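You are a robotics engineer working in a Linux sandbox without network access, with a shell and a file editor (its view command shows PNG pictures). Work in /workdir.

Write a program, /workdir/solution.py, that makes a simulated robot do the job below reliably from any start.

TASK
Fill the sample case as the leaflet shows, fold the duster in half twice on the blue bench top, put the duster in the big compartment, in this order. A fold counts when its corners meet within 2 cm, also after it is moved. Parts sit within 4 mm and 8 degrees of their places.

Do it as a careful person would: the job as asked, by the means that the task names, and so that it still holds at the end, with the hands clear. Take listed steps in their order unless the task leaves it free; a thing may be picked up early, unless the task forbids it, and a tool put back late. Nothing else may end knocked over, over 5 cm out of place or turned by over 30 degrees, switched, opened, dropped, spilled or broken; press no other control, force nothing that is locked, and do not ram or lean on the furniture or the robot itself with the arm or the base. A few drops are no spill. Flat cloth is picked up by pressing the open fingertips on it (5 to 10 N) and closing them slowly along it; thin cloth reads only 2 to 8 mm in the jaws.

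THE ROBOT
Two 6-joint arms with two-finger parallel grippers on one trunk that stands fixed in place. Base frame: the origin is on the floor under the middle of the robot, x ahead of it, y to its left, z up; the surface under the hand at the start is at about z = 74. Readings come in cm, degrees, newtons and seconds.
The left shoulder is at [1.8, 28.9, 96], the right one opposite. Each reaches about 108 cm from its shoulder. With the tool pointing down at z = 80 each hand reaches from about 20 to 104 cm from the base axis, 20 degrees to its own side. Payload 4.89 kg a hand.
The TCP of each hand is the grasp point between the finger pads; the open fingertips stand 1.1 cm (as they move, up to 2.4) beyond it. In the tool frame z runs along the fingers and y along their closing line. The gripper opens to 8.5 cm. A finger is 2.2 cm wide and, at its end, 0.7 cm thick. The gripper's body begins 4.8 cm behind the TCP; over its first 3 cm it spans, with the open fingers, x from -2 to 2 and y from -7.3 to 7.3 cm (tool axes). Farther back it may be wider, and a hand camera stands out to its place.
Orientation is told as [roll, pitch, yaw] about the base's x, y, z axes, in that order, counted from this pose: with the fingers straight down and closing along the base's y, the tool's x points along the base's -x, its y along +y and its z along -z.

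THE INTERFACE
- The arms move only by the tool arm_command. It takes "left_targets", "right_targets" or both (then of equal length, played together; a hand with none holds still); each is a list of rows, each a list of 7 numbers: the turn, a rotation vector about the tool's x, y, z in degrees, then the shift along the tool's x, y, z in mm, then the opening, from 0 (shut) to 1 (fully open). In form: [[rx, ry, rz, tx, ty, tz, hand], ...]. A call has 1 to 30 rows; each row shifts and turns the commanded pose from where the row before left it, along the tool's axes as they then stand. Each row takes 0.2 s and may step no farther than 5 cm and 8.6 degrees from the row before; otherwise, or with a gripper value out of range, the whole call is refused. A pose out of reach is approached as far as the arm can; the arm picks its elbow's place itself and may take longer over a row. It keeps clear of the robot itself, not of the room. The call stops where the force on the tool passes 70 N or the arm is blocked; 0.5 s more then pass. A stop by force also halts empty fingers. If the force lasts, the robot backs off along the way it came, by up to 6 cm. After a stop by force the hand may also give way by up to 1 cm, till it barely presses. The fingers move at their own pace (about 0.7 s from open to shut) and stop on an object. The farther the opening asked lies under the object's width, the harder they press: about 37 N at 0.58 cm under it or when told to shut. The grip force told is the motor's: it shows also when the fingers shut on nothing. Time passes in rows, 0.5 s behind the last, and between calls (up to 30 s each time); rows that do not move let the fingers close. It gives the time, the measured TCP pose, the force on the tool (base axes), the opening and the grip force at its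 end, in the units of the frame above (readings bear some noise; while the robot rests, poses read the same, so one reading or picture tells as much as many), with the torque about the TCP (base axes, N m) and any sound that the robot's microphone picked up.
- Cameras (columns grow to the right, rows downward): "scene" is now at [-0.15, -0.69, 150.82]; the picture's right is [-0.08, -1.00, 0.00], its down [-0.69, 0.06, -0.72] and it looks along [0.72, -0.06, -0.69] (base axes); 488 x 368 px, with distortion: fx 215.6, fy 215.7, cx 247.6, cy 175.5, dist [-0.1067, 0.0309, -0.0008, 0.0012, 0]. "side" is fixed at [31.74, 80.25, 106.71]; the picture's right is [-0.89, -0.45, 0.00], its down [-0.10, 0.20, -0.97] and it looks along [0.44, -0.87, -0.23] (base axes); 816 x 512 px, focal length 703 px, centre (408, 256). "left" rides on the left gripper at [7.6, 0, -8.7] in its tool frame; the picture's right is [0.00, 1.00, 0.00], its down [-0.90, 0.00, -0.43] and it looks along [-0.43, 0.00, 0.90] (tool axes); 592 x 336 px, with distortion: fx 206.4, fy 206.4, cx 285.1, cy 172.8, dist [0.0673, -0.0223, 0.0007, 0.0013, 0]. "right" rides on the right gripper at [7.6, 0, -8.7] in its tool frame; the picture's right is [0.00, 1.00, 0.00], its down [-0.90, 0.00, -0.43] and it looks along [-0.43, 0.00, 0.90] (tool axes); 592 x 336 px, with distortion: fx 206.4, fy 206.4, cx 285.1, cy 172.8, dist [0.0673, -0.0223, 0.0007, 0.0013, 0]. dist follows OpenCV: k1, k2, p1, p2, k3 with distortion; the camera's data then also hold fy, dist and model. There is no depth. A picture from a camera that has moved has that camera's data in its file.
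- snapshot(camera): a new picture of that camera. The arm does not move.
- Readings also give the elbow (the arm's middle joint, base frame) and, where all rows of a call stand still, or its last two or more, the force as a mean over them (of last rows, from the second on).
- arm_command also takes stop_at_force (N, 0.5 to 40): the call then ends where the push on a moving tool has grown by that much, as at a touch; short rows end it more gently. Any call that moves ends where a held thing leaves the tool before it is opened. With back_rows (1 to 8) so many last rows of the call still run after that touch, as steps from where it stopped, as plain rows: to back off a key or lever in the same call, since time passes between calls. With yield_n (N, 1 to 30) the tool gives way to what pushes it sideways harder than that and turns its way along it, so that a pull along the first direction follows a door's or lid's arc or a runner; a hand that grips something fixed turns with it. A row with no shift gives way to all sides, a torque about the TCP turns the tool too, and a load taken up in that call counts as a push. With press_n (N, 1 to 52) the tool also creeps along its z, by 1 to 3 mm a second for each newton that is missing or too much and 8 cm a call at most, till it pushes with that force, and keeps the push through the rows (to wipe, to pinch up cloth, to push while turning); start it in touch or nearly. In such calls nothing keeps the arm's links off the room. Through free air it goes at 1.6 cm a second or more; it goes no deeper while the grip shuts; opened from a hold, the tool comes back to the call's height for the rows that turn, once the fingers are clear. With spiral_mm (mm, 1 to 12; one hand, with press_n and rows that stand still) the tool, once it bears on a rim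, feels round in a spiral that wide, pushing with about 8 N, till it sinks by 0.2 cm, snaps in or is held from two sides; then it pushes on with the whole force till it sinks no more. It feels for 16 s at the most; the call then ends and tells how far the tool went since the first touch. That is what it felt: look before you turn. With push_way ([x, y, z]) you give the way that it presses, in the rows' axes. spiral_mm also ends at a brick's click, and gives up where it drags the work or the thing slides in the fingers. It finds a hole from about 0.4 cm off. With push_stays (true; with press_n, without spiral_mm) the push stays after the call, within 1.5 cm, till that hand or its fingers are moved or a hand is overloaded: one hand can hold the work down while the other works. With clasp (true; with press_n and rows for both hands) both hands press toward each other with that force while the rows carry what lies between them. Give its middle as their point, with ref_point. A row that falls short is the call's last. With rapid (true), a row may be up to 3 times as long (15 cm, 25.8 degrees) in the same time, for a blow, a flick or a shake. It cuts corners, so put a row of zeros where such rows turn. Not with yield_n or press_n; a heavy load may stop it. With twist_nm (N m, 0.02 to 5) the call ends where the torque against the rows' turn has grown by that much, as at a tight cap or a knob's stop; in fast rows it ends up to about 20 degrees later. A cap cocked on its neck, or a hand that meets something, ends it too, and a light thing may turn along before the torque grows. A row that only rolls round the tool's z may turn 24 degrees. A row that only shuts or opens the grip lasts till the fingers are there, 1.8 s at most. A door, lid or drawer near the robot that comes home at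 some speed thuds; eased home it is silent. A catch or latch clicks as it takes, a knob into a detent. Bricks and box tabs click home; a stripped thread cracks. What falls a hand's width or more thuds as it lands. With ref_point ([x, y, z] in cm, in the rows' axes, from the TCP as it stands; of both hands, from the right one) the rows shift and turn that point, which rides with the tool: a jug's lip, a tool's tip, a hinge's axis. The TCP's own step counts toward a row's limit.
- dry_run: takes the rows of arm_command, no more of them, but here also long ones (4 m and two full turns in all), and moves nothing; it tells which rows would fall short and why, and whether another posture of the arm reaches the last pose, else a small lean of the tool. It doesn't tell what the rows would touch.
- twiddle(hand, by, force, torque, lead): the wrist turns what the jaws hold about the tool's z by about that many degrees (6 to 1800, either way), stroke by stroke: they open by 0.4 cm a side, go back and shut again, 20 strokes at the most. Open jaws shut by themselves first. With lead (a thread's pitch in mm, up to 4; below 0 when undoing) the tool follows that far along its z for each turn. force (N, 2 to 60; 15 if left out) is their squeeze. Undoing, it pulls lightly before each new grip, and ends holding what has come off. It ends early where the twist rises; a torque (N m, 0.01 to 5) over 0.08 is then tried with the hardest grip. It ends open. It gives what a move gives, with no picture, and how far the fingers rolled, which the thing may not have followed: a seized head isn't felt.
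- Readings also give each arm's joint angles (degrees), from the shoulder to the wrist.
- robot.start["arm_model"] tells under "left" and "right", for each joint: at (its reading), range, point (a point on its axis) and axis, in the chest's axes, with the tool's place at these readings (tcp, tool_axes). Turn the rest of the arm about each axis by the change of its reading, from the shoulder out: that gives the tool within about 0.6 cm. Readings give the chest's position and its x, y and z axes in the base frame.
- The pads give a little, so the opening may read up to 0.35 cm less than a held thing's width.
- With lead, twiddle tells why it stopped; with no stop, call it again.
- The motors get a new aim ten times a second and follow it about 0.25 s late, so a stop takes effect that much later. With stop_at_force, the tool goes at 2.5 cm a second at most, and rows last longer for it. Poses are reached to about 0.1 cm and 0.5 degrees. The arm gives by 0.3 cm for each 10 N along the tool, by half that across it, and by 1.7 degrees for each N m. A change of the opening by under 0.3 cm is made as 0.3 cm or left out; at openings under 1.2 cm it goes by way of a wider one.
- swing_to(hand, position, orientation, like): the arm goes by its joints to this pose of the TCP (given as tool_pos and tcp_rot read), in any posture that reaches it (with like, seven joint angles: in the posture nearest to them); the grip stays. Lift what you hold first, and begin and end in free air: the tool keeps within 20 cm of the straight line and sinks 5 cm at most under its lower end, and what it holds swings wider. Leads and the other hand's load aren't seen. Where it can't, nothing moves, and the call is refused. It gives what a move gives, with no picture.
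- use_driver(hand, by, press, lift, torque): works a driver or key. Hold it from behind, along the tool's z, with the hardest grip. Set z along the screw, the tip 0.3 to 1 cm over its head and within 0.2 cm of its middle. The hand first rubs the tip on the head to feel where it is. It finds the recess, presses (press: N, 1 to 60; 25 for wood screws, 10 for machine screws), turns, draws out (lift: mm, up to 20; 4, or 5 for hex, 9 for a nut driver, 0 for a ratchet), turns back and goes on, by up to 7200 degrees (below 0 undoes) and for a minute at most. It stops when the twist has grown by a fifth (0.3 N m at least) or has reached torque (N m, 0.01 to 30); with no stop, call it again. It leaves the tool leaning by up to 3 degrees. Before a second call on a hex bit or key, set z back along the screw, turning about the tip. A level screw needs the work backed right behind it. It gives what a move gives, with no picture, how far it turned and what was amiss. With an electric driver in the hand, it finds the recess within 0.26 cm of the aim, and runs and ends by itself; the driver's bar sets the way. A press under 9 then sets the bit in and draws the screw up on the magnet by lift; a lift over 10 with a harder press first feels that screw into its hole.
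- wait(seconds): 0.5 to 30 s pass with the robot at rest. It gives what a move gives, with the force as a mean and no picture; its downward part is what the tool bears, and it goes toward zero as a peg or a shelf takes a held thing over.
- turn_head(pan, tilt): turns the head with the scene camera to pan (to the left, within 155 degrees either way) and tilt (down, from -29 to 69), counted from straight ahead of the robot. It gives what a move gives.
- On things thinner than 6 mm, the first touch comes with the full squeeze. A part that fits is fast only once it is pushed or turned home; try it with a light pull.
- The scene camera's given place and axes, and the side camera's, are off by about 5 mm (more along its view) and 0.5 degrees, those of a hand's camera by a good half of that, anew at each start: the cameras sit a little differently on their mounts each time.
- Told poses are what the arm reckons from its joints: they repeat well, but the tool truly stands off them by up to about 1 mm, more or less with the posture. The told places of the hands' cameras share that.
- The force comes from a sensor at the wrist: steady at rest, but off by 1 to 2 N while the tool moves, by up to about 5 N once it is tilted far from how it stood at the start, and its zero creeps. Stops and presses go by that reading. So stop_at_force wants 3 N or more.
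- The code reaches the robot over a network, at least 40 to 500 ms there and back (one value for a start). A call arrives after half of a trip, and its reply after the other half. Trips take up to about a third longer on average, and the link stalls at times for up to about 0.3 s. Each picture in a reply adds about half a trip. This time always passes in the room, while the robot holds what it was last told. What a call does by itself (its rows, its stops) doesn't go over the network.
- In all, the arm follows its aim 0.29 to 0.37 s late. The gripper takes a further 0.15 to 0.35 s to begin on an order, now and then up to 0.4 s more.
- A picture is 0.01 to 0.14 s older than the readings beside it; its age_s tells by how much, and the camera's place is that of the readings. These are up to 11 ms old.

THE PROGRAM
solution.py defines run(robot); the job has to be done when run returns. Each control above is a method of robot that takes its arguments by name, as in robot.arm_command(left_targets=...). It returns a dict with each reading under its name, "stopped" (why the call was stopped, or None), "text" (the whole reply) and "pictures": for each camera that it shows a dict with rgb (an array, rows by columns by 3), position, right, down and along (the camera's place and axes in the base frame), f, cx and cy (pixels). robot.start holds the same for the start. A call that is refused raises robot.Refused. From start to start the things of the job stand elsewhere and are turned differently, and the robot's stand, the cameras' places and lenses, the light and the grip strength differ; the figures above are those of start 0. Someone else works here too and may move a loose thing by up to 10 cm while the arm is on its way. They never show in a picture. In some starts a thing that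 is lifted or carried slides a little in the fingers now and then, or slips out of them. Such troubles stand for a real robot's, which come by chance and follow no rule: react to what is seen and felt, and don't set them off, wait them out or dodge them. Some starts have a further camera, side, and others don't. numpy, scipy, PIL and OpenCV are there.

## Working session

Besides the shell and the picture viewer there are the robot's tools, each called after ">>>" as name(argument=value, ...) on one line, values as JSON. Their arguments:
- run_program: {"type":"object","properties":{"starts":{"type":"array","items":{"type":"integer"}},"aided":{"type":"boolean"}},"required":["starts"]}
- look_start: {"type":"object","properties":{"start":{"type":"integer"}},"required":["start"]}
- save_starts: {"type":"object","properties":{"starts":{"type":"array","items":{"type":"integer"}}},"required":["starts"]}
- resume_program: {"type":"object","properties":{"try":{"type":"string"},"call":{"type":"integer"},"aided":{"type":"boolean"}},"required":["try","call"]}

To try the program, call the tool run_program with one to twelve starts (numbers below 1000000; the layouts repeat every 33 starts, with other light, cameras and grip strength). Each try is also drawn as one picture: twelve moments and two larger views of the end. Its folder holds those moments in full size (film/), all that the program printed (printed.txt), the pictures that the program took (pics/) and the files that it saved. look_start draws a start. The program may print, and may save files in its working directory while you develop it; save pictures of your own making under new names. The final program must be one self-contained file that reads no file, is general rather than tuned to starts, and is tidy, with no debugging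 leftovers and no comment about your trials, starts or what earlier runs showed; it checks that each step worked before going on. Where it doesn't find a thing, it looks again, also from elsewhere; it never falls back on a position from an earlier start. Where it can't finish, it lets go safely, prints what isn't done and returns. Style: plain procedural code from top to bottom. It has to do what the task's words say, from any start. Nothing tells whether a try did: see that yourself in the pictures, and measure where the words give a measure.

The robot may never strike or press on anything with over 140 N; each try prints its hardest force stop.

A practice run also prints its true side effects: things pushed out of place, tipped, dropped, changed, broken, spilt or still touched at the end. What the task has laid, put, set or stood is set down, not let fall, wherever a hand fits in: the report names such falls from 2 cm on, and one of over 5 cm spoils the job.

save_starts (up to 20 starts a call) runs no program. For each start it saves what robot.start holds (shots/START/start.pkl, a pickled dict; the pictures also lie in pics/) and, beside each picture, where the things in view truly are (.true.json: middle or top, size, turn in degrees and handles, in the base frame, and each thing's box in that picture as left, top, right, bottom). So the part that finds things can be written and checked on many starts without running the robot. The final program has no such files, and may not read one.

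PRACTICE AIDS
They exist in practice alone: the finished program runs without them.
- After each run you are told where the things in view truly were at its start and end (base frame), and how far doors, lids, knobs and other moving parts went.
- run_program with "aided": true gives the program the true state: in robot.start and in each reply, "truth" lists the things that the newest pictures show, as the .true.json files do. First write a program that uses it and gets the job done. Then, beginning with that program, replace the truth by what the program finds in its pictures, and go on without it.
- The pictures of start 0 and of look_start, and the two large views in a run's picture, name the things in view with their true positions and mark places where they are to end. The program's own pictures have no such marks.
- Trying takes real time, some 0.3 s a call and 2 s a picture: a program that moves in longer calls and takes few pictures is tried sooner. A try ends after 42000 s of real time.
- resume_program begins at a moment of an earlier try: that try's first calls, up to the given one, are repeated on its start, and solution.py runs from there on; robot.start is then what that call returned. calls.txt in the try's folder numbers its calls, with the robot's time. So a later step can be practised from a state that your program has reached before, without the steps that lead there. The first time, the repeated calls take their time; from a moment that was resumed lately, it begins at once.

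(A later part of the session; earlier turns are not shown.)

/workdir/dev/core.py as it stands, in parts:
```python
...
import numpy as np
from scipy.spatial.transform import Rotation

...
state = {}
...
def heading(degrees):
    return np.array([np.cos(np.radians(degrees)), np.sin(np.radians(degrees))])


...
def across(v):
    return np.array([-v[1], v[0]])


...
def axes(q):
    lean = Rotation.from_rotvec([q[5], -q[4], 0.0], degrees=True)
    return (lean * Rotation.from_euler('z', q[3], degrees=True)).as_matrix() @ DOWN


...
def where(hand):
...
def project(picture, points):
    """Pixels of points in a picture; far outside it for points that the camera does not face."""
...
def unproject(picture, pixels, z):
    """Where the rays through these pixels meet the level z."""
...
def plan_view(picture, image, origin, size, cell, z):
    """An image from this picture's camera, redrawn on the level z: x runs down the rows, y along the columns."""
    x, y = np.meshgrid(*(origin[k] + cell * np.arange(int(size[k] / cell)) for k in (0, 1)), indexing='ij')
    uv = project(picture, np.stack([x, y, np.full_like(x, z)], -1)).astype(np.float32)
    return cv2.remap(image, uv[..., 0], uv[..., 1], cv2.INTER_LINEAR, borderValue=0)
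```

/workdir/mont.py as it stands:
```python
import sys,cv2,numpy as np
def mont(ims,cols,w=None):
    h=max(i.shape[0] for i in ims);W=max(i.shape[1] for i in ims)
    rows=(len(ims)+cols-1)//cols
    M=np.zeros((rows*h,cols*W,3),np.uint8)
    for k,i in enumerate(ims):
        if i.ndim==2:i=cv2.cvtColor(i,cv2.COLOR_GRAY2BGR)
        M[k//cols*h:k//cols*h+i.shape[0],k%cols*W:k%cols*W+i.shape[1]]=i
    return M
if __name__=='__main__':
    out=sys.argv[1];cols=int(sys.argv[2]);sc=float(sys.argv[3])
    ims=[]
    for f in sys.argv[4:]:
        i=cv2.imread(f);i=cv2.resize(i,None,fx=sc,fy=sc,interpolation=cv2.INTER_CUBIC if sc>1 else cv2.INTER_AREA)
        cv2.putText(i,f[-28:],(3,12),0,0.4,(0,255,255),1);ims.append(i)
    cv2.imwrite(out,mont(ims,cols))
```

View /workdir/tmp/a.png

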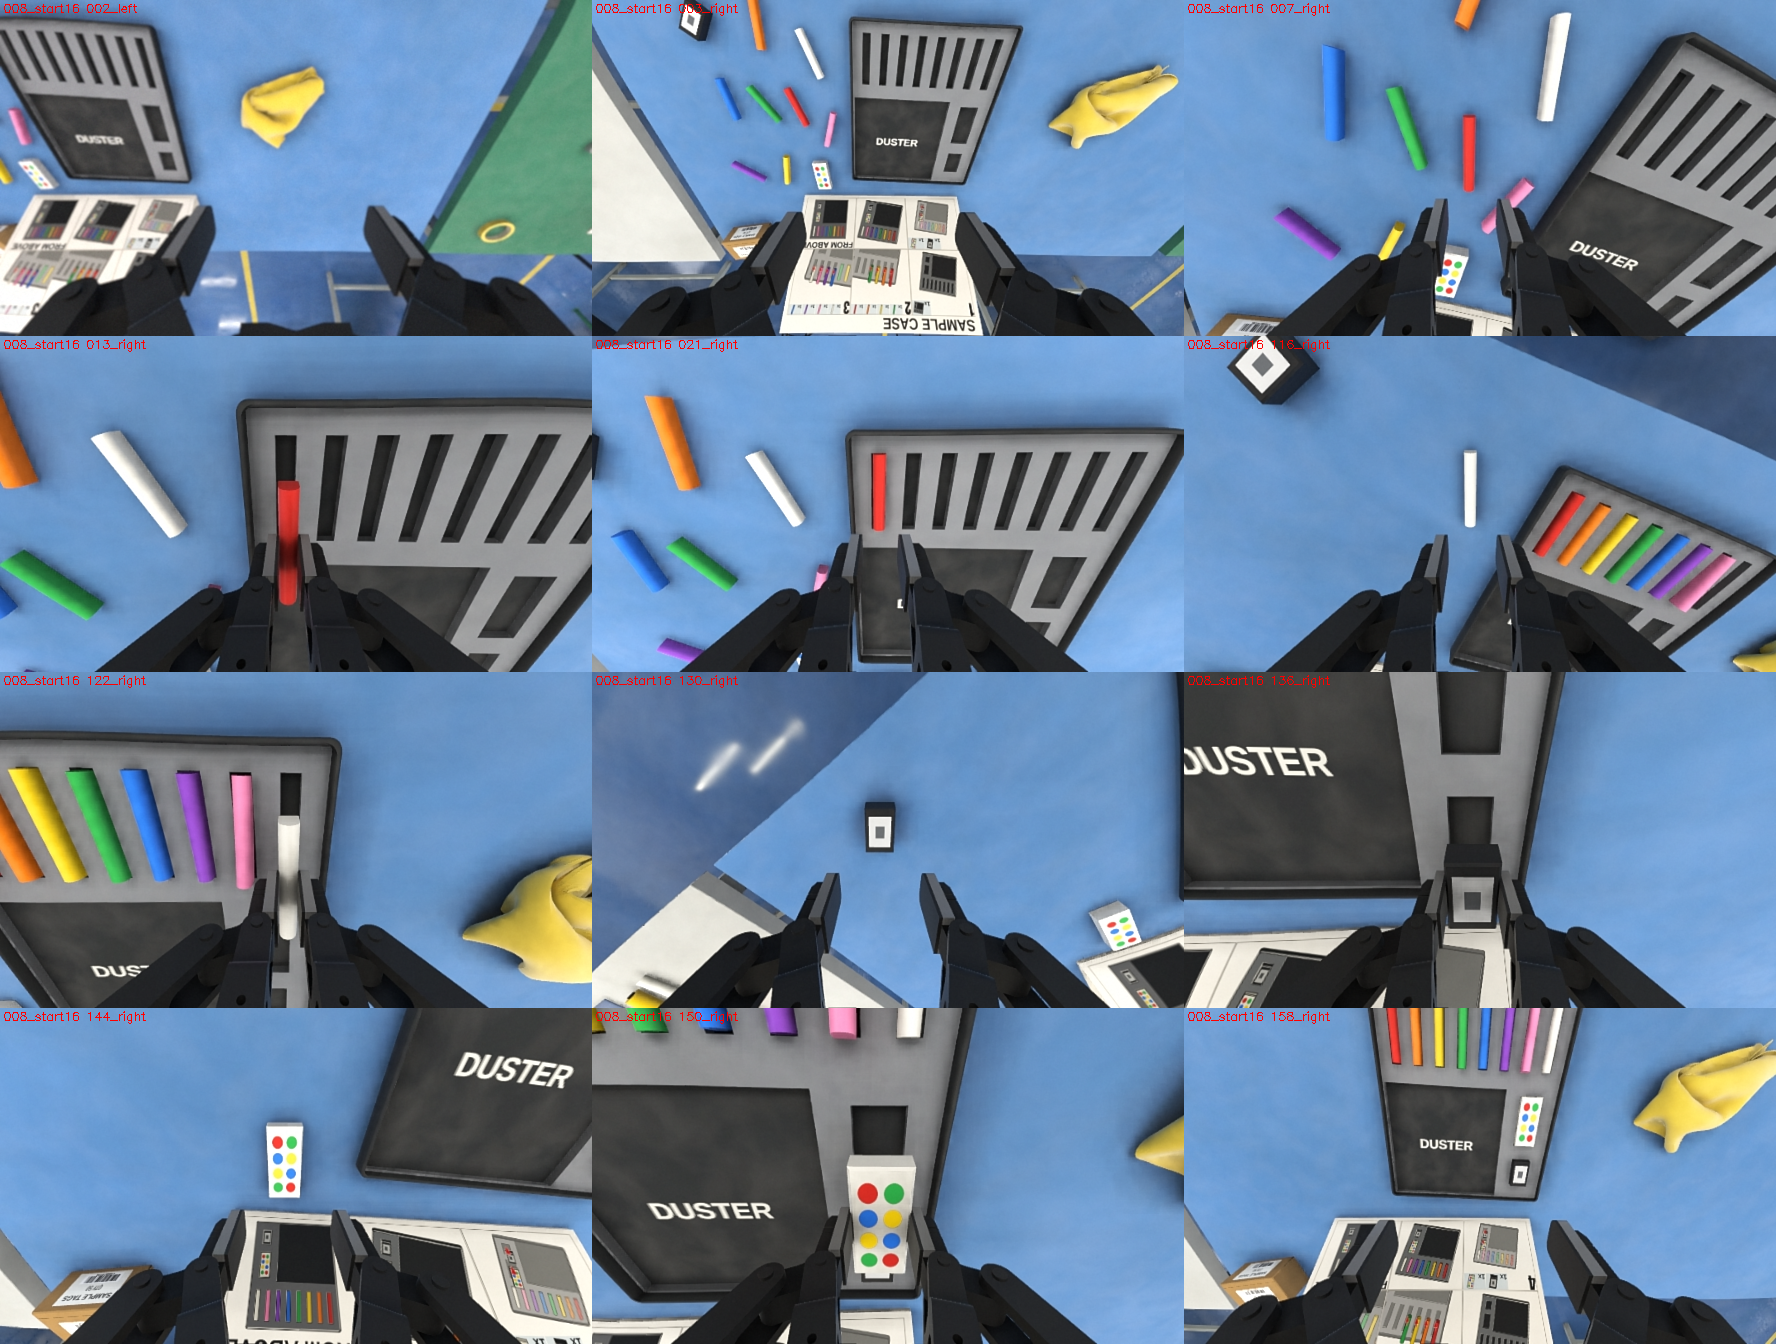

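```bash
cd /workdir; cat > dev/see.py <<'E'


# ---------------------------------------------------------------- the case

BENCH = 74.0
FLOOR = 74.5
FOAM = 75.3
STICKS = ('red', 'orange', 'yellow', 'green', 'blue', 'purple', 'pink', 'white')
PARTS = STICKS + ('battery pack', 'remote')
# Width, length and height of each part, and the middle of its pocket in the case's own axes.
SIZE = {**{name: (1.2, 8.0, 1.5) for name in STICKS}, 'battery pack': (3.0, 5.0, 2.2), 'remote': (3.4, 8.0, 1.7)}
PLACE = {**{name: (-11.4 + 22.8 / 7 * k, 10.4) for k, name in enumerate(STICKS)},
         'battery pack': (9.9, -10.3), 'remote': (9.9, -1.1), 'duster': (-4.0, -6.0)}
PLAY = 0.2


def placed(frame, points):
    """Points given in a frame (x, y, yaw), in the base frame."""
    points = np.asarray(points, float)
    return frame[:2] + points[..., :1] * heading(frame[2]) + points[..., 1:2] * heading(frame[2] + 90)


def raised(points, z):
    points = np.asarray(points, float)
    return np.concatenate([points, np.full_like(points[..., :1], z)], -1)


def sample(picture, image, points):
    uv = project(picture, points).astype(np.float32)
    values = cv2.remap(image, uv[..., 0], uv[..., 1], cv2.INTER_LINEAR, borderValue=0)
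    seen = (uv > 1).all(-1) & (uv < np.array(image.shape[1::-1]) - 2).all(-1)
    return values, seen


def pocket_edges(empty):
    """Points along the foam's edges round the empty pockets, and the way from each onto the foam."""
    points, outward = [], []
    for name in list(empty) + ['duster']:
        half = np.array([9.8, 9.8]) if name == 'duster' else (np.array(SIZE[name][:2]) + PLAY) / 2
        for k in (0, 1):
            for sign in ((1,) if name == 'duster' else (1, -1)):
                reach = half[1 - k] - 0.4
                for t in np.linspace(-reach, reach, max(4, int(reach * 3))):
                    points.append(PLACE[name] + sign * half[k] * np.eye(2)[k] + t * np.eye(2)[1 - k])
                    outward.append(sign * np.eye(2)[k])
    return np.array(points), np.array(outward)


def foam_edges(picture, case, points, outward, reach):
    """The pixels at which a picture shows these edges, and which of them it shows."""
    steps = np.linspace(-1, 1, 41) * (reach + 0.3)
    lines = raised(placed(case, points[:, None] + steps[:, None] * outward[:, None]), FOAM)
    values, seen = sample(picture, picture['rgb'].astype(np.float32), lines)
    grey = cv2.GaussianBlur(values.mean(-1), (0, 0), 1.0, sigmaY=1e-3)
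    span = max(2, int(round(0.1 / (steps[1] - steps[0]))))
    slope = grey[:, 2 * span:] - grey[:, :-2 * span]
    peak = slope[:, 1:-1].argmax(1) + 1
    k = np.arange(len(points))
    before, top, after = (slope[k, peak + d] for d in (-1, 0, 1))
    offset = steps[peak + span] + (steps[1] - steps[0]) * np.clip((before - after) / (2 * (before + after - 2 * top) - 1e-6), -1, 1)
    light, dark = values[k, np.minimum(peak + 3 * span, 40)], values[k, np.maximum(peak - span, 0)]
    good = seen.all(1) & (abs(offset) < reach) & (light.mean(1) > 1.4 * dark.mean(1) + 10) & (np.ptp(light, axis=1) < 0.35 * light.mean(1))
    return project(picture, raised(placed(case, points + offset[:, None] * outward), FOAM)), good


def corrected(picture, error):
    """The picture with its camera shifted and turned, along and about the camera's own axes."""
    frame = np.stack([picture[k] for k in ('right', 'down', 'along')], 1)
    turned = frame @ Rotation.from_rotvec(error[3:], degrees=True).as_matrix()
    return {**picture, 'position': picture['position'] + frame @ error[:3], 'right': turned[:, 0], 'down': turned[:, 1], 'along': turned[:, 2]}


def fit_case(pictures, case, empty, doubt=1e-3):
    """Fits the case, and within the given doubt the camera's error, to the pocket edges in the pictures."""
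    points, outward = pocket_edges(empty)
    x = np.concatenate([case, np.zeros(6)])
    for reach in (0.9, 0.4, 0.25):
        found = [foam_edges(corrected(p, x[3:]), x[:3], points, outward, reach) for p in pictures]

        def misses(x):
            out = [x[3:] / doubt]
            for p, (pixels, good) in zip(pictures, found):
                at, on = (project(corrected(p, x[3:]), raised(placed(x[:3], points[good] + d), FOAM))
                          for d in (0, 0.1 * outward[good, ::-1]))
                along = (on - at) / np.maximum(np.linalg.norm(on - at, axis=1, keepdims=True), 1e-9)
                out.append(((pixels[good] - at) * along[:, ::-1]) @ [1, -1])
            return np.concatenate(out)
        x = least_squares(misses, x, loss='cauchy', f_scale=reach * 2, max_nfev=15, x_scale=0.1, diff_step=None).x
    return x[:3], x[3:], misses(x)[6:], found
E
sed -i 's/^from scipy.spatial.transform import Rotation/from scipy.optimize import least_squares\nfrom scipy.spatial.transform import Rotation/' dev/core.py
cat > dev/off.py <<'E'
import pickle,glob,os,sys,time
sys.path.insert(0,'/workdir')
from mont import mont
exec(open('/workdir/dev/core.py').read()); exec(open('/workdir/dev/see.py').read())
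np.set_printoptions(precision=2,suppress=True,linewidth=200)
def shots(run):
    out=[]
    for f in sorted(glob.glob(f'/workdir/runs/{run}/s[0-9]*.pkl')):
        d=pickle.load(open(f,'rb')); d['cam']=f[:-4].split('_')[-1]; d['file']=os.path.basename(f); out.append(d)
    return out
def tr(d,name): return [t for t in d['now'].get('truth') or [] if t['name']==name]
def tcase(d):
    t=tr(d,'sample case'); return np.array(t[0]['centre'][:2]+[t[0]['yaw']],float) if t else None
def bgr(p): return cv2.cvtColor(p['rgb'],cv2.COLOR_RGB2BGR)
E
cat > dev/t1.py <<'E'
exec(open('/workdir/dev/off.py').read())
pts,outw=pocket_edges(PARTS)
acc={}
for s in [0,1,2,4,5,6,7,8,16,17,20,22]:
    S=shots(f'008_start{s}')
    R=[d for d in S if d['cam']=='right' and tcase(d) is not None][:3]
    t0=time.time()
    c,e,m,found=fit_case([d['pic'] for d in R],tcase(R[0]),PARTS,0.3)
    print(s,c-tcase(R[0]),e,len(m),np.median(abs(m)).round(2),round(time.time()-t0,2))
    for d,(px,good) in zip(R,found):
        p=corrected(d['pic'],e); w=unproject(p,px[good],FOAM)
        loc=np.stack([(w-c[:2])@heading(c[2]),(w-c[:2])@heading(c[2]+90)],1)
        for P,o,l in zip(pts[good],outw[good],loc):
            k=int(abs(o[1])>0.5); key=(k,int(o[k]),round(P[k],2)); acc.setdefault(key,[]).append(l[k])
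for k in sorted(acc): print(k,len(acc[k]),np.percentile(acc[k],[25,50,75]))
E
python3 dev/t1.py
```

```text
0 [ 0.04 -0.13  0.18] [ 0.1  -0.05 -0.01 -0.14 -0.05 -0.05] 621 0.21 0.13Traceback (most recent call last):
  File "/workdir/dev/t1.py", line 11, in <module>
    p=corrected(d['pic'],e); w=unproject(p,px[good],FOAM)
                               ~~~~~~~~~^^^^^^^^^^^^^^^^^
  File "<string>", line 184, in unproject
cv2.error: OpenCV(4.12.0) /io/opencv/modules/calib3d/src/undistort.dispatch.cpp:347: error: (-215:Assertion failed) CV_IS_MAT(_src) && CV_IS_MAT(_dst) && (_src->rows == 1 || _src->cols == 1) && (_dst->rows == 1 || _dst->cols == 1) && _src->cols + _src->rows - 1 == _dst->rows + _dst->cols - 1 && (CV_MAT_TYPE(_src->type) == CV_32FC2 || CV_MAT_TYPE(_src->type) == CV_64FC2) && (CV_MAT_TYPE(_dst->type) == CV_32FC2 || CV_MAT_TYPE(_dst->type) == CV_64FC2) in function 'cvUndistortPointsInternal'
```

```bash
cd /workdir; sed -i 's/        p=corrected(d\[.pic.\],e); w=/        if not good.any(): continue\n        p=corrected(d["pic"],e); w=/' dev/t1.py; python3 dev/t1.py | awk 'NR<=12 || 1' | sed 's/np.float64//' | cut -c1-100
```

```text
0 [ 0.04 -0.13  0.18] [ 0.1  -0.05 -0.01 -0.14 -0.05 -0.05] 621 0.21 0.12
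1 [ 0.02 -0.12 -0.46] [ 0.23  0.26  0.08  0.11 -0.01 -0.31] 837 0.28 0.19
2 [ 0.44 -0.32  0.16] [-0.2  -0.01  0.03 -0.13  0.31 -0.43] 896 0.28 0.16
4 [ 0.35 -0.05  0.31] [ 0.25  0.43  0.44 -0.08  0.19 -0.45] 865 0.2 0.17
5 [-0.06 -0.58  0.92] [-0.64 -0.06 -0.09 -0.43  0.26  0.01] 643 0.26 0.13
6 [ 1.28 -1.77  0.46] [-1.89  0.74  1.54 -0.62  0.51  0.09] 515 0.26 0.15
7 [ 0.49 -0.1   0.41] [-0.48  0.51  0.22 -0.04  0.42 -0.42] 847 0.2 0.14
8 [-70.07 -19.36  13.04] [-0.04 -0.    0.   -0.   -0.    0.  ] 0 nan 0.18
16 [ 0.6   0.43 -1.2 ] [ 0.85  0.14  0.49 -0.12 -0.61  0.77] 853 0.21 0.16
17 [0.28 0.01 0.22] [-0.13  0.47  0.72 -0.14  0.36 -0.52] 757 0.24 0.16
20 [-1.86  0.3  -0.02] [-0.   -1.77 -1.07  0.    0.16  0.37] 565 0.22 0.16
22 [ 0.07 -0.12  0.13] [ 0.25 -0.47  0.34 -0.53 -0.57  0.03] 733 0.21 0.14
(0, -1, (-12.1)) 268 [-12.19 -12.13 -12.1 ]
(0, -1, (-8.84)) 297 [-8.9  -8.85 -8.83]
(0, -1, (-5.59)) 312 [-5.6  -5.58 -5.57]
(0, -1, (-2.33)) 309 [-2.33 -2.32 -2.3 ]
(0, -1, (0.93)) 297 [0.93 0.95 0.98]
(0, -1, (4.19)) 281 [4.2  4.22 4.25]
(0, -1, (7.44)) 250 [7.46 7.5  7.54]
(0, -1, (8.1)) 255 [8.12 8.15 8.19]
(0, -1, (8.3)) 92 [8.34 8.38 8.4 ]
(0, -1, (10.7)) 186 [10.75 10.8  10.84]
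(0, 1, (-10.7)) 250 [-10.87 -10.78 -10.73]
(0, 1, (-7.44)) 292 [-7.58 -7.49 -7.46]
(0, 1, (-4.19)) 309 [-4.29 -4.21 -4.19]
(0, 1, (-0.93)) 304 [-0.99 -0.94 -0.93]
(0, 1, (2.33)) 291 [2.29 2.32 2.33]
(0, 1, (5.59)) 274 [5.56 5.58 5.6 ]
(0, 1, (5.8)) 522 [5.73 5.75 5.77]
(0, 1, (8.84)) 232 [8.83 8.85 8.88]
(0, 1, (11.5)) 111 [11.48 11.5  11.53]
(0, 1, (11.7)) 248 [11.68 11.7  11.72]
(0, 1, (12.1)) 159 [12.1  12.14 12.17]
(1, -1, (-12.9)) 56 [-13.04 -12.94 -12.89]
(1, -1, (-5.2)) 88 [-5.2  -5.17 -5.13]
(1, -1, (6.3)) 833 [6.31 6.33 6.37]
(1, 1, (-7.7)) 77 [-7.84 -7.78 -7.75]
(1, 1, (3.0)) 95 [2.9  2.93 2.98]
(1, 1, (3.8)) 735 [3.79 3.81 3.84]
(1, 1, (14.5)) 709 [14.41 14.45 14.48]
numpy/_core/fromnumeric.py:3860: RuntimeWarning: Mean of empty slice.
  return _methods._mean(a, axis=axis, dtype=dtype,
numpy/_core/_methods.py:144: RuntimeWarning: invalid value encountered in scalar divide
  ret = ret.dtype.type(ret / rcount)
```

```bash
cd /workdir; sed -i 's/-11.4 + 22.8 \/ 7 \* k, 10.4/3.272 * (k - 3.5), 10.4/; s/(9.9, -10.3), .remote.: (9.9, -1.1)/(9.93, -10.35), '"'remote'"': (9.93, -1.12)/; s/^PLAY = 0.2/PLAY = 0.15/' dev/see.py; cat > dev/t2.py <<'E'
exec(open('/workdir/dev/off.py').read())
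acc={}
ims=[]
for s in [0,1,2,4,5,6,7,8,16,17,20,22]:
    S=shots(f'008_start{s}')
    for d in S[:2]:
        p=d['pic']; c=tcase(d); rgb=p['rgb'].astype(np.float32)
        if c is None: continue
        pv=plan_view(p,rgb,(62,p['position'][1]-30),(40,60),0.5,74).reshape(-1,3); pv=pv[(pv[:,2]>1.3*pv[:,0])]
        bench=np.median(pv,0)
        foam=np.median(sample(p,rgb,raised(placed(c,np.array([[(u,5.0) for u in range(-10,11)]])),FOAM))[0][0],0)
        dark=np.median(sample(p,rgb,raised(placed(c,np.array([[(u,-2.0) for u in range(-10,4)]])),FLOOR))[0][0],0)
        print(s,d['cam'][0],bench,foam,dark,foam/bench)
        st=tr(d,'neon sample')
        if len(st)==8 and d['cam']=='right':
            for n,t in zip(STICKS,st):
                a=heading(t['yaw']+90); P=np.array(t['centre'][:2])+np.array([[(k*a+j*across(a)) for k in (-2,-1,0,1,2)] for j in (-.4,-.2,0,.2,.4)])
                v,seen=sample(p,rgb,raised(P,75.1)); v=np.median(v,1); v=v[np.argmax(np.linalg.norm(v-bench,axis=1))]
                if seen.all(): acc.setdefault(n,[]).append(v/bench*[85,135,190])
    ims.append(cv2.resize(bgr(S[1]['pic']),None,fx=0.66,fy=0.66,interpolation=cv2.INTER_AREA))
for n in acc: print(n,np.percentile(acc[n],[10,50,90],axis=0).round().astype(int).tolist())
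cv2.imwrite('tmp/a.png',mont(ims,4))
E
python3 dev/t2.py
```

```text
0 l [ 96.69 139.05 190.09] [146.3  149.53 154.04] [56.17 56.46 57.32] [1.51 1.08 0.81]
0 r [110.1  162.47 224.  ] [161.99 168.09 175.38] [67.07 69.71 70.6 ] [1.47 1.03 0.78]
1 l [101.32 151.31 212.3 ] [145.33 153.08 163.34] [59.   62.26 65.07] [1.43 1.01 0.77]
1 r [ 85.56 127.71 172.76] [126.43 131.69 133.72] [52.31 54.22 52.84] [1.48 1.03 0.77]
2 l [126.12 179.49 235.06] [188.5  190.81 190.5 ] [77.12 78.72 76.76] [1.49 1.06 0.81]
2 r [127.23 179.25 237.75] [196.16 197.97 198.75] [77.37 78.78 78.66] [1.54 1.1  0.84]
4 l [ 94.22 142.29 198.31] [139.37 146.52 154.38] [55.66 58.71 60.37] [1.48 1.03 0.78]
4 r [107.92 160.81 222.12] [160.95 167.55 174.9 ] [63.37 66.53 67.42] [1.49 1.04 0.79]
5 l [ 85.77 129.71 177.23] [127.66 134.14 138.48] [48.79 52.27 53.01] [1.49 1.03 0.78]
5 r [ 79.38 120.69 167.96] [119.61 125.76 129.95] [47.28 50.2  49.47] [1.51 1.04 0.77]
6 l [ 91.69 135.09 184.66] [134.03 137.25 142.18] [54.63 55.94 55.8 ] [1.46 1.02 0.77]
6 r [ 87.91 131.   180.  ] [130.62 134.19 138.62] [50.96 52.59 53.61] [1.49 1.02 0.77]
7 l [ 85.56 126.25 171.81] [124.38 128.25 131.34] [47.14 49.58 49.38] [1.45 1.02 0.76]
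7 r [ 96.   140.68 187.11] [149.62 152.62 152.67] [59.2  61.33 60.5 ] [1.56 1.08 0.82]
8 l [102.29 147.25 195.  ] [148.88 152.08 151.66] [60.39 61.65 61.13] [1.46 1.03 0.78]
8 r [120.43 159.59 203.09] [178.59 168.41 160.81] [74.5  69.62 64.61] [1.48 1.06 0.79]
16 l [116.   163.22 220.3 ] [163.   161.71 164.91] [68.19 66.47 65.47] [1.41 0.99 0.75]
16 r [103.03 146.82 195.19] [160.56 161.59 163.18] [63.06 63.39 62.89] [1.56 1.1  0.84]
17 l [100.3  143.04 191.5 ] [149.77 150.31 152.43] [60.15 60.21 59.14] [1.49 1.05 0.8 ]
17 r [109.7  152.81 205.7 ] [160.84 157.91 159.49] [65.99 64.42 63.18] [1.47 1.03 0.78]
20 l [101.01 154.27 213.75] [149.53 160.48 168.15] [59.51 64.49 66.2 ] [1.48 1.04 0.79]
20 r [ 86.1  124.75 168.96] [134.88 136.14 139.04] [54.   53.83 53.94] [1.57 1.09 0.82]
22 l [100.09 140.94 191.96] [150.04 148.62 153.21] [61.92 60.09 60.69] [1.5  1.05 0.8 ]
22 r [101.62 149.3  202.55] [151.35 154.5  157.48] [60.68 62.12 62.26] [1.49 1.03 0.78]
red [[157, 46, 48], [191, 60, 58], [211, 63, 62]]
orange [[180, 109, 42], [201, 141, 63], [213, 146, 73]]
yellow [[180, 207, 60], [206, 216, 81], [220, 223, 92]]
green [[38, 118, 75], [59, 185, 95], [64, 189, 100]]
blue [[29, 83, 168], [40, 93, 180], [51, 132, 247]]
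purple [[128, 81, 198], [140, 89, 212], [147, 91, 224]]
pink [[182, 155, 205], [210, 160, 211], [227, 167, 219]]
white [[179, 210, 215], [212, 231, 238], [231, 248, 249]]
```

View /workdir/tmp/a.png

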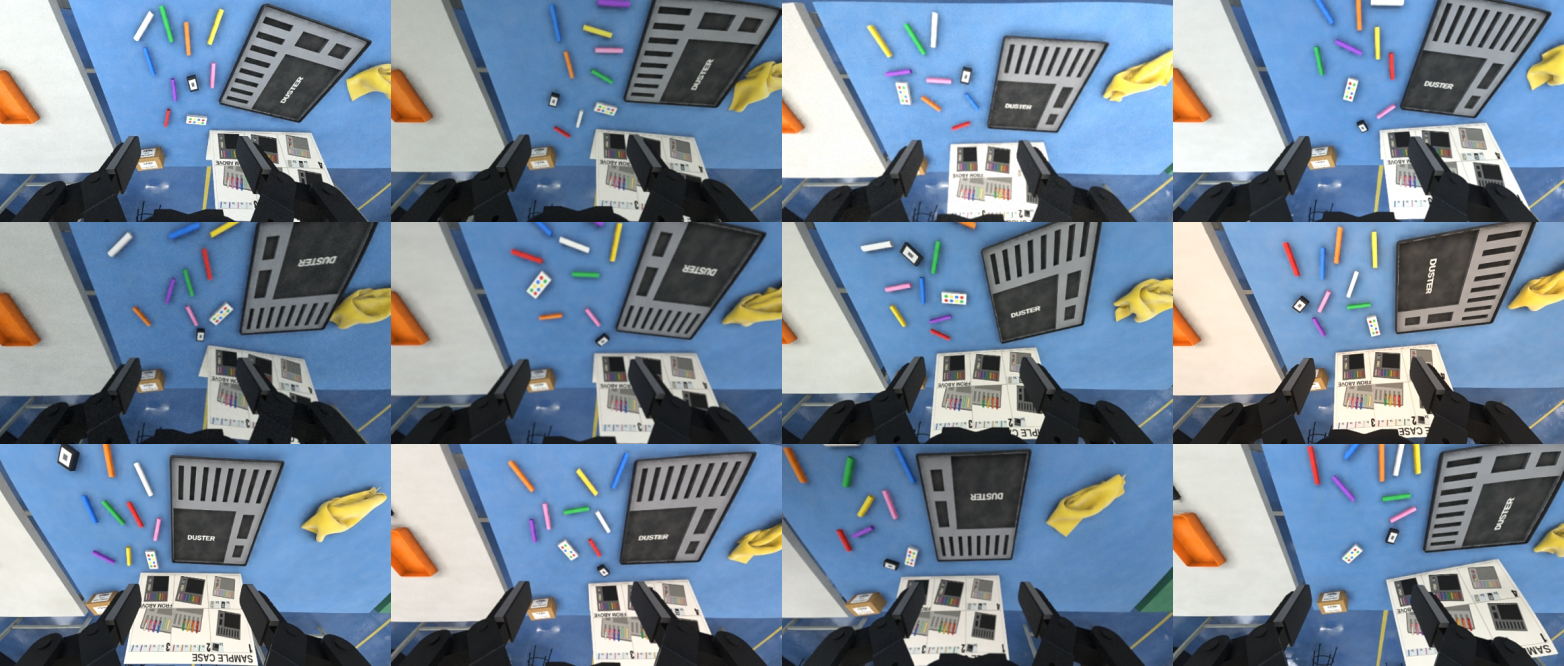

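```bash
cd /workdir; cat > dev/t3.py <<'E'
exec(open('/workdir/dev/off.py').read())
crops=[]
for s in [0,1,2,4,5,6,7,8,16,17,20,22]:
    S=shots(f'008_start{s}'); out=[]
    for d in S:
        h=d['cam']; n=d['now']
        if n[h+'_grip_force']<10: continue
        state['now']=n; q=where(h); R=axes(q)
        T=[t for t in n['truth'] if t['name'] in('neon sample','remote','battery pack') and t['centre'][2]>77.3]
        if not T: out.append('none'); continue
        t=T[0]; o=R.T@(np.array(t['centre'])-q[:3]); pitch=heading(q[3])@q[4:]
        odd=abs(o[1])>0.12 or t['tilt']>1 or abs(t['centre'][2]-t['size'][2]/2-78.15)>0.2
        if odd: out.append('%s p%d tilt%d z%.1f g%.2f'%(o.round(1),round(pitch),t['tilt'],t['centre'][2]-t['size'][2]/2,n[h+'_finger_gap']))
        if s==4 and (len(crops)<2 or t['name']!='neon sample'): crops.append(cv2.resize(bgr(d['pic'])[80:300,225:350],None,fx=3,fy=3,interpolation=cv2.INTER_CUBIC))
    print(s,out)
cv2.imwrite('tmp/a.png',mont(crops,4))
E
python3 dev/t3.py; grep -h -B1 -A1 "left the tool" runs/008_start{0,7,8,22}/log.txt | cut -c1-150 | head -30; grep -h " gap .* off" runs/008_start*/log.txt | awk '{printf "%s/%s ",$2,$3}'
```

```text
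0 ['none', '[-0.   0.1  1.7] p0 tilt1 z78.1 g2.99']
1 []
2 ['[-0.1 -0.   2.5] p0 tilt3 z78.2 g1.13']
4 []
5 ['[ 0.1 -0.1  2.8] p15 tilt3 z78.2 g1.07', '[ 0.2 -0.   2.8] p20 tilt1 z78.0 g1.16', '[0.1 0.  2.7] p10 tilt0 z78.0 g1.16']
6 ['[ 0.1 -0.1  2.9] p30 tilt0 z78.2 g1.15', '[ 0.2 -0.1  2.4] p25 tilt1 z78.0 g1.15', '[-0.2 -0.1  2.5] p10 tilt1 z78.2 g1.15', '[-0.2 -0.2  2.2] p5 tilt0 z78.2 g1.15', '[-0.  -0.2  2.3] p5 tilt0 z78.0 g1.15', '[-0.1 -0.2  2.2] p0 tilt1 z78.2 g1.15', '[ 0.1 -0.1  2.1] p20 tilt0 z78.0 g3.00', '[-0.  -0.2  2. ] p0 tilt0 z78.2 g3.40']
7 ['none', '[ 0.1 -0.1  2.1] p0 tilt0 z78.2 g3.40']
8 ['none']
16 ['[0.  0.1 2.2] p0 tilt1 z78.2 g1.17', '[-0.1  0.   2. ] p5 tilt0 z78.4 g3.00']
17 ['none', 'none', 'none']
20 ['[-0.  -0.1  2.6] p0 tilt13 z78.2 g1.05', '[-0.1 -0.2  2.5] p0 tilt1 z78.2 g1.12', '[ 0.  -0.   2.5] p0 tilt4 z78.3 g1.12']
22 ['none', 'none', 'none', '[-0.   0.1  1.8] p1 tilt0 z78.4 g2.99']
  gap 0.7 33.4 off [-0.04, 0.0, 3.62]
   stopped: stopped in row 3 (right hand): the held thing left the tool; the commanded pose is now the measured one
  hover gap 0.0 [-3.48, -30.95, -0.42, -80.6, 0.18, -0.26] []
--
  gap 1.16 22.9 off [0.03, 0.0, 3.07]
   stopped: stopped in row 6 (right hand): the held thing left the tool; the commanded pose is now the measured one
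  hover gap 0.0 [0.04, 0.07, -0.05, 0.1, 0.02, -0.2] []
--
  gap 1.16 22.8 off [0.05, 0.0, 3.02]
   stopped: stopped in row 6 (right hand): the held thing left the tool; the commanded pose is now the measured one
  hover gap 0.0 [-10.29, -23.34, -0.01, -109.6, -0.17, -0.27] []
1.17/36.7 1.17/36.9 1.17/37.1 1.17/36.7 0.0/26.8 1.17/36.7 1.17/36.6 1.17/36.7 2.99/37.1 1.12/40.9 1.16/41.1 1.16/40.9 1.12/40.7 1.16/41.0 1.16/40.3 1.12/40.4 3.0/40.7 3.4/40.5 1.17/24.7 1.17/24.8 1.17/24.8 1.17/25.2 1.17/24.3 1.17/24.1 1.17/24.5 1.17/25.3 3.0/25.0 3.39/24.7 1.09/38.0 1.09/37.7 1.09/37.9 1.12/37.7 1.09/37.2 1.04/37.6 1.09/37.4 1.09/37.7 2.99/37.9 3.41/37.7 1.17/42.4 1.17/41.6 1.13/41.7 1.17/41.5 1.17/42.0 1.17/41.7 1.17/41.6 3.39/41.9 1.15/31.7 1.15/32.3 1.12/31.8 1.15/32.1 1.12/31.7 1.15/32.4 1.15/32.2 1.15/32.2 3.39/32.0 1.16/22.8 1.16/23.1 0.0/18.9 1.16/22.9 1.16/22.8 1.16/22.9 1.16/22.4 1.16/22.6 2.99/22.5 3.4/22.5 1.16/25.6 1.16/25.7 1.16/25.5 1.16/26.0 1.16/25.7 1.16/25.5 1.16/25.5 1.16/26.2 3.0/25.5 3.4/26.1 1.07/22.5 1.16/22.9 1.16/23.2 1.16/22.6 1.16/22.7 1.16/22.6 1.16/21.9 1.16/22.5 2.99/22.7 3.39/22.8 1.15/31.3 1.15/31.4 1.15/31.8 1.15/32.0 1.15/31.9 1.15/32.0 1.15/31.6 1.15/31.9 3.0/31.9 3.4/32.2 0.0/22.6 1.16/29.6 1.16/29.6 1.16/30.0 1.16/29.2 1.16/30.0 1.16/29.7 1.16/29.3 3.0/30.1 3.4/29.6 1.15/33.1 1.15/32.7 0.7/33.4 1.15/33.1 1.15/32.7 1.15/32.4 1.15/32.8 3.01/32.2 3.39/33.5 
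```

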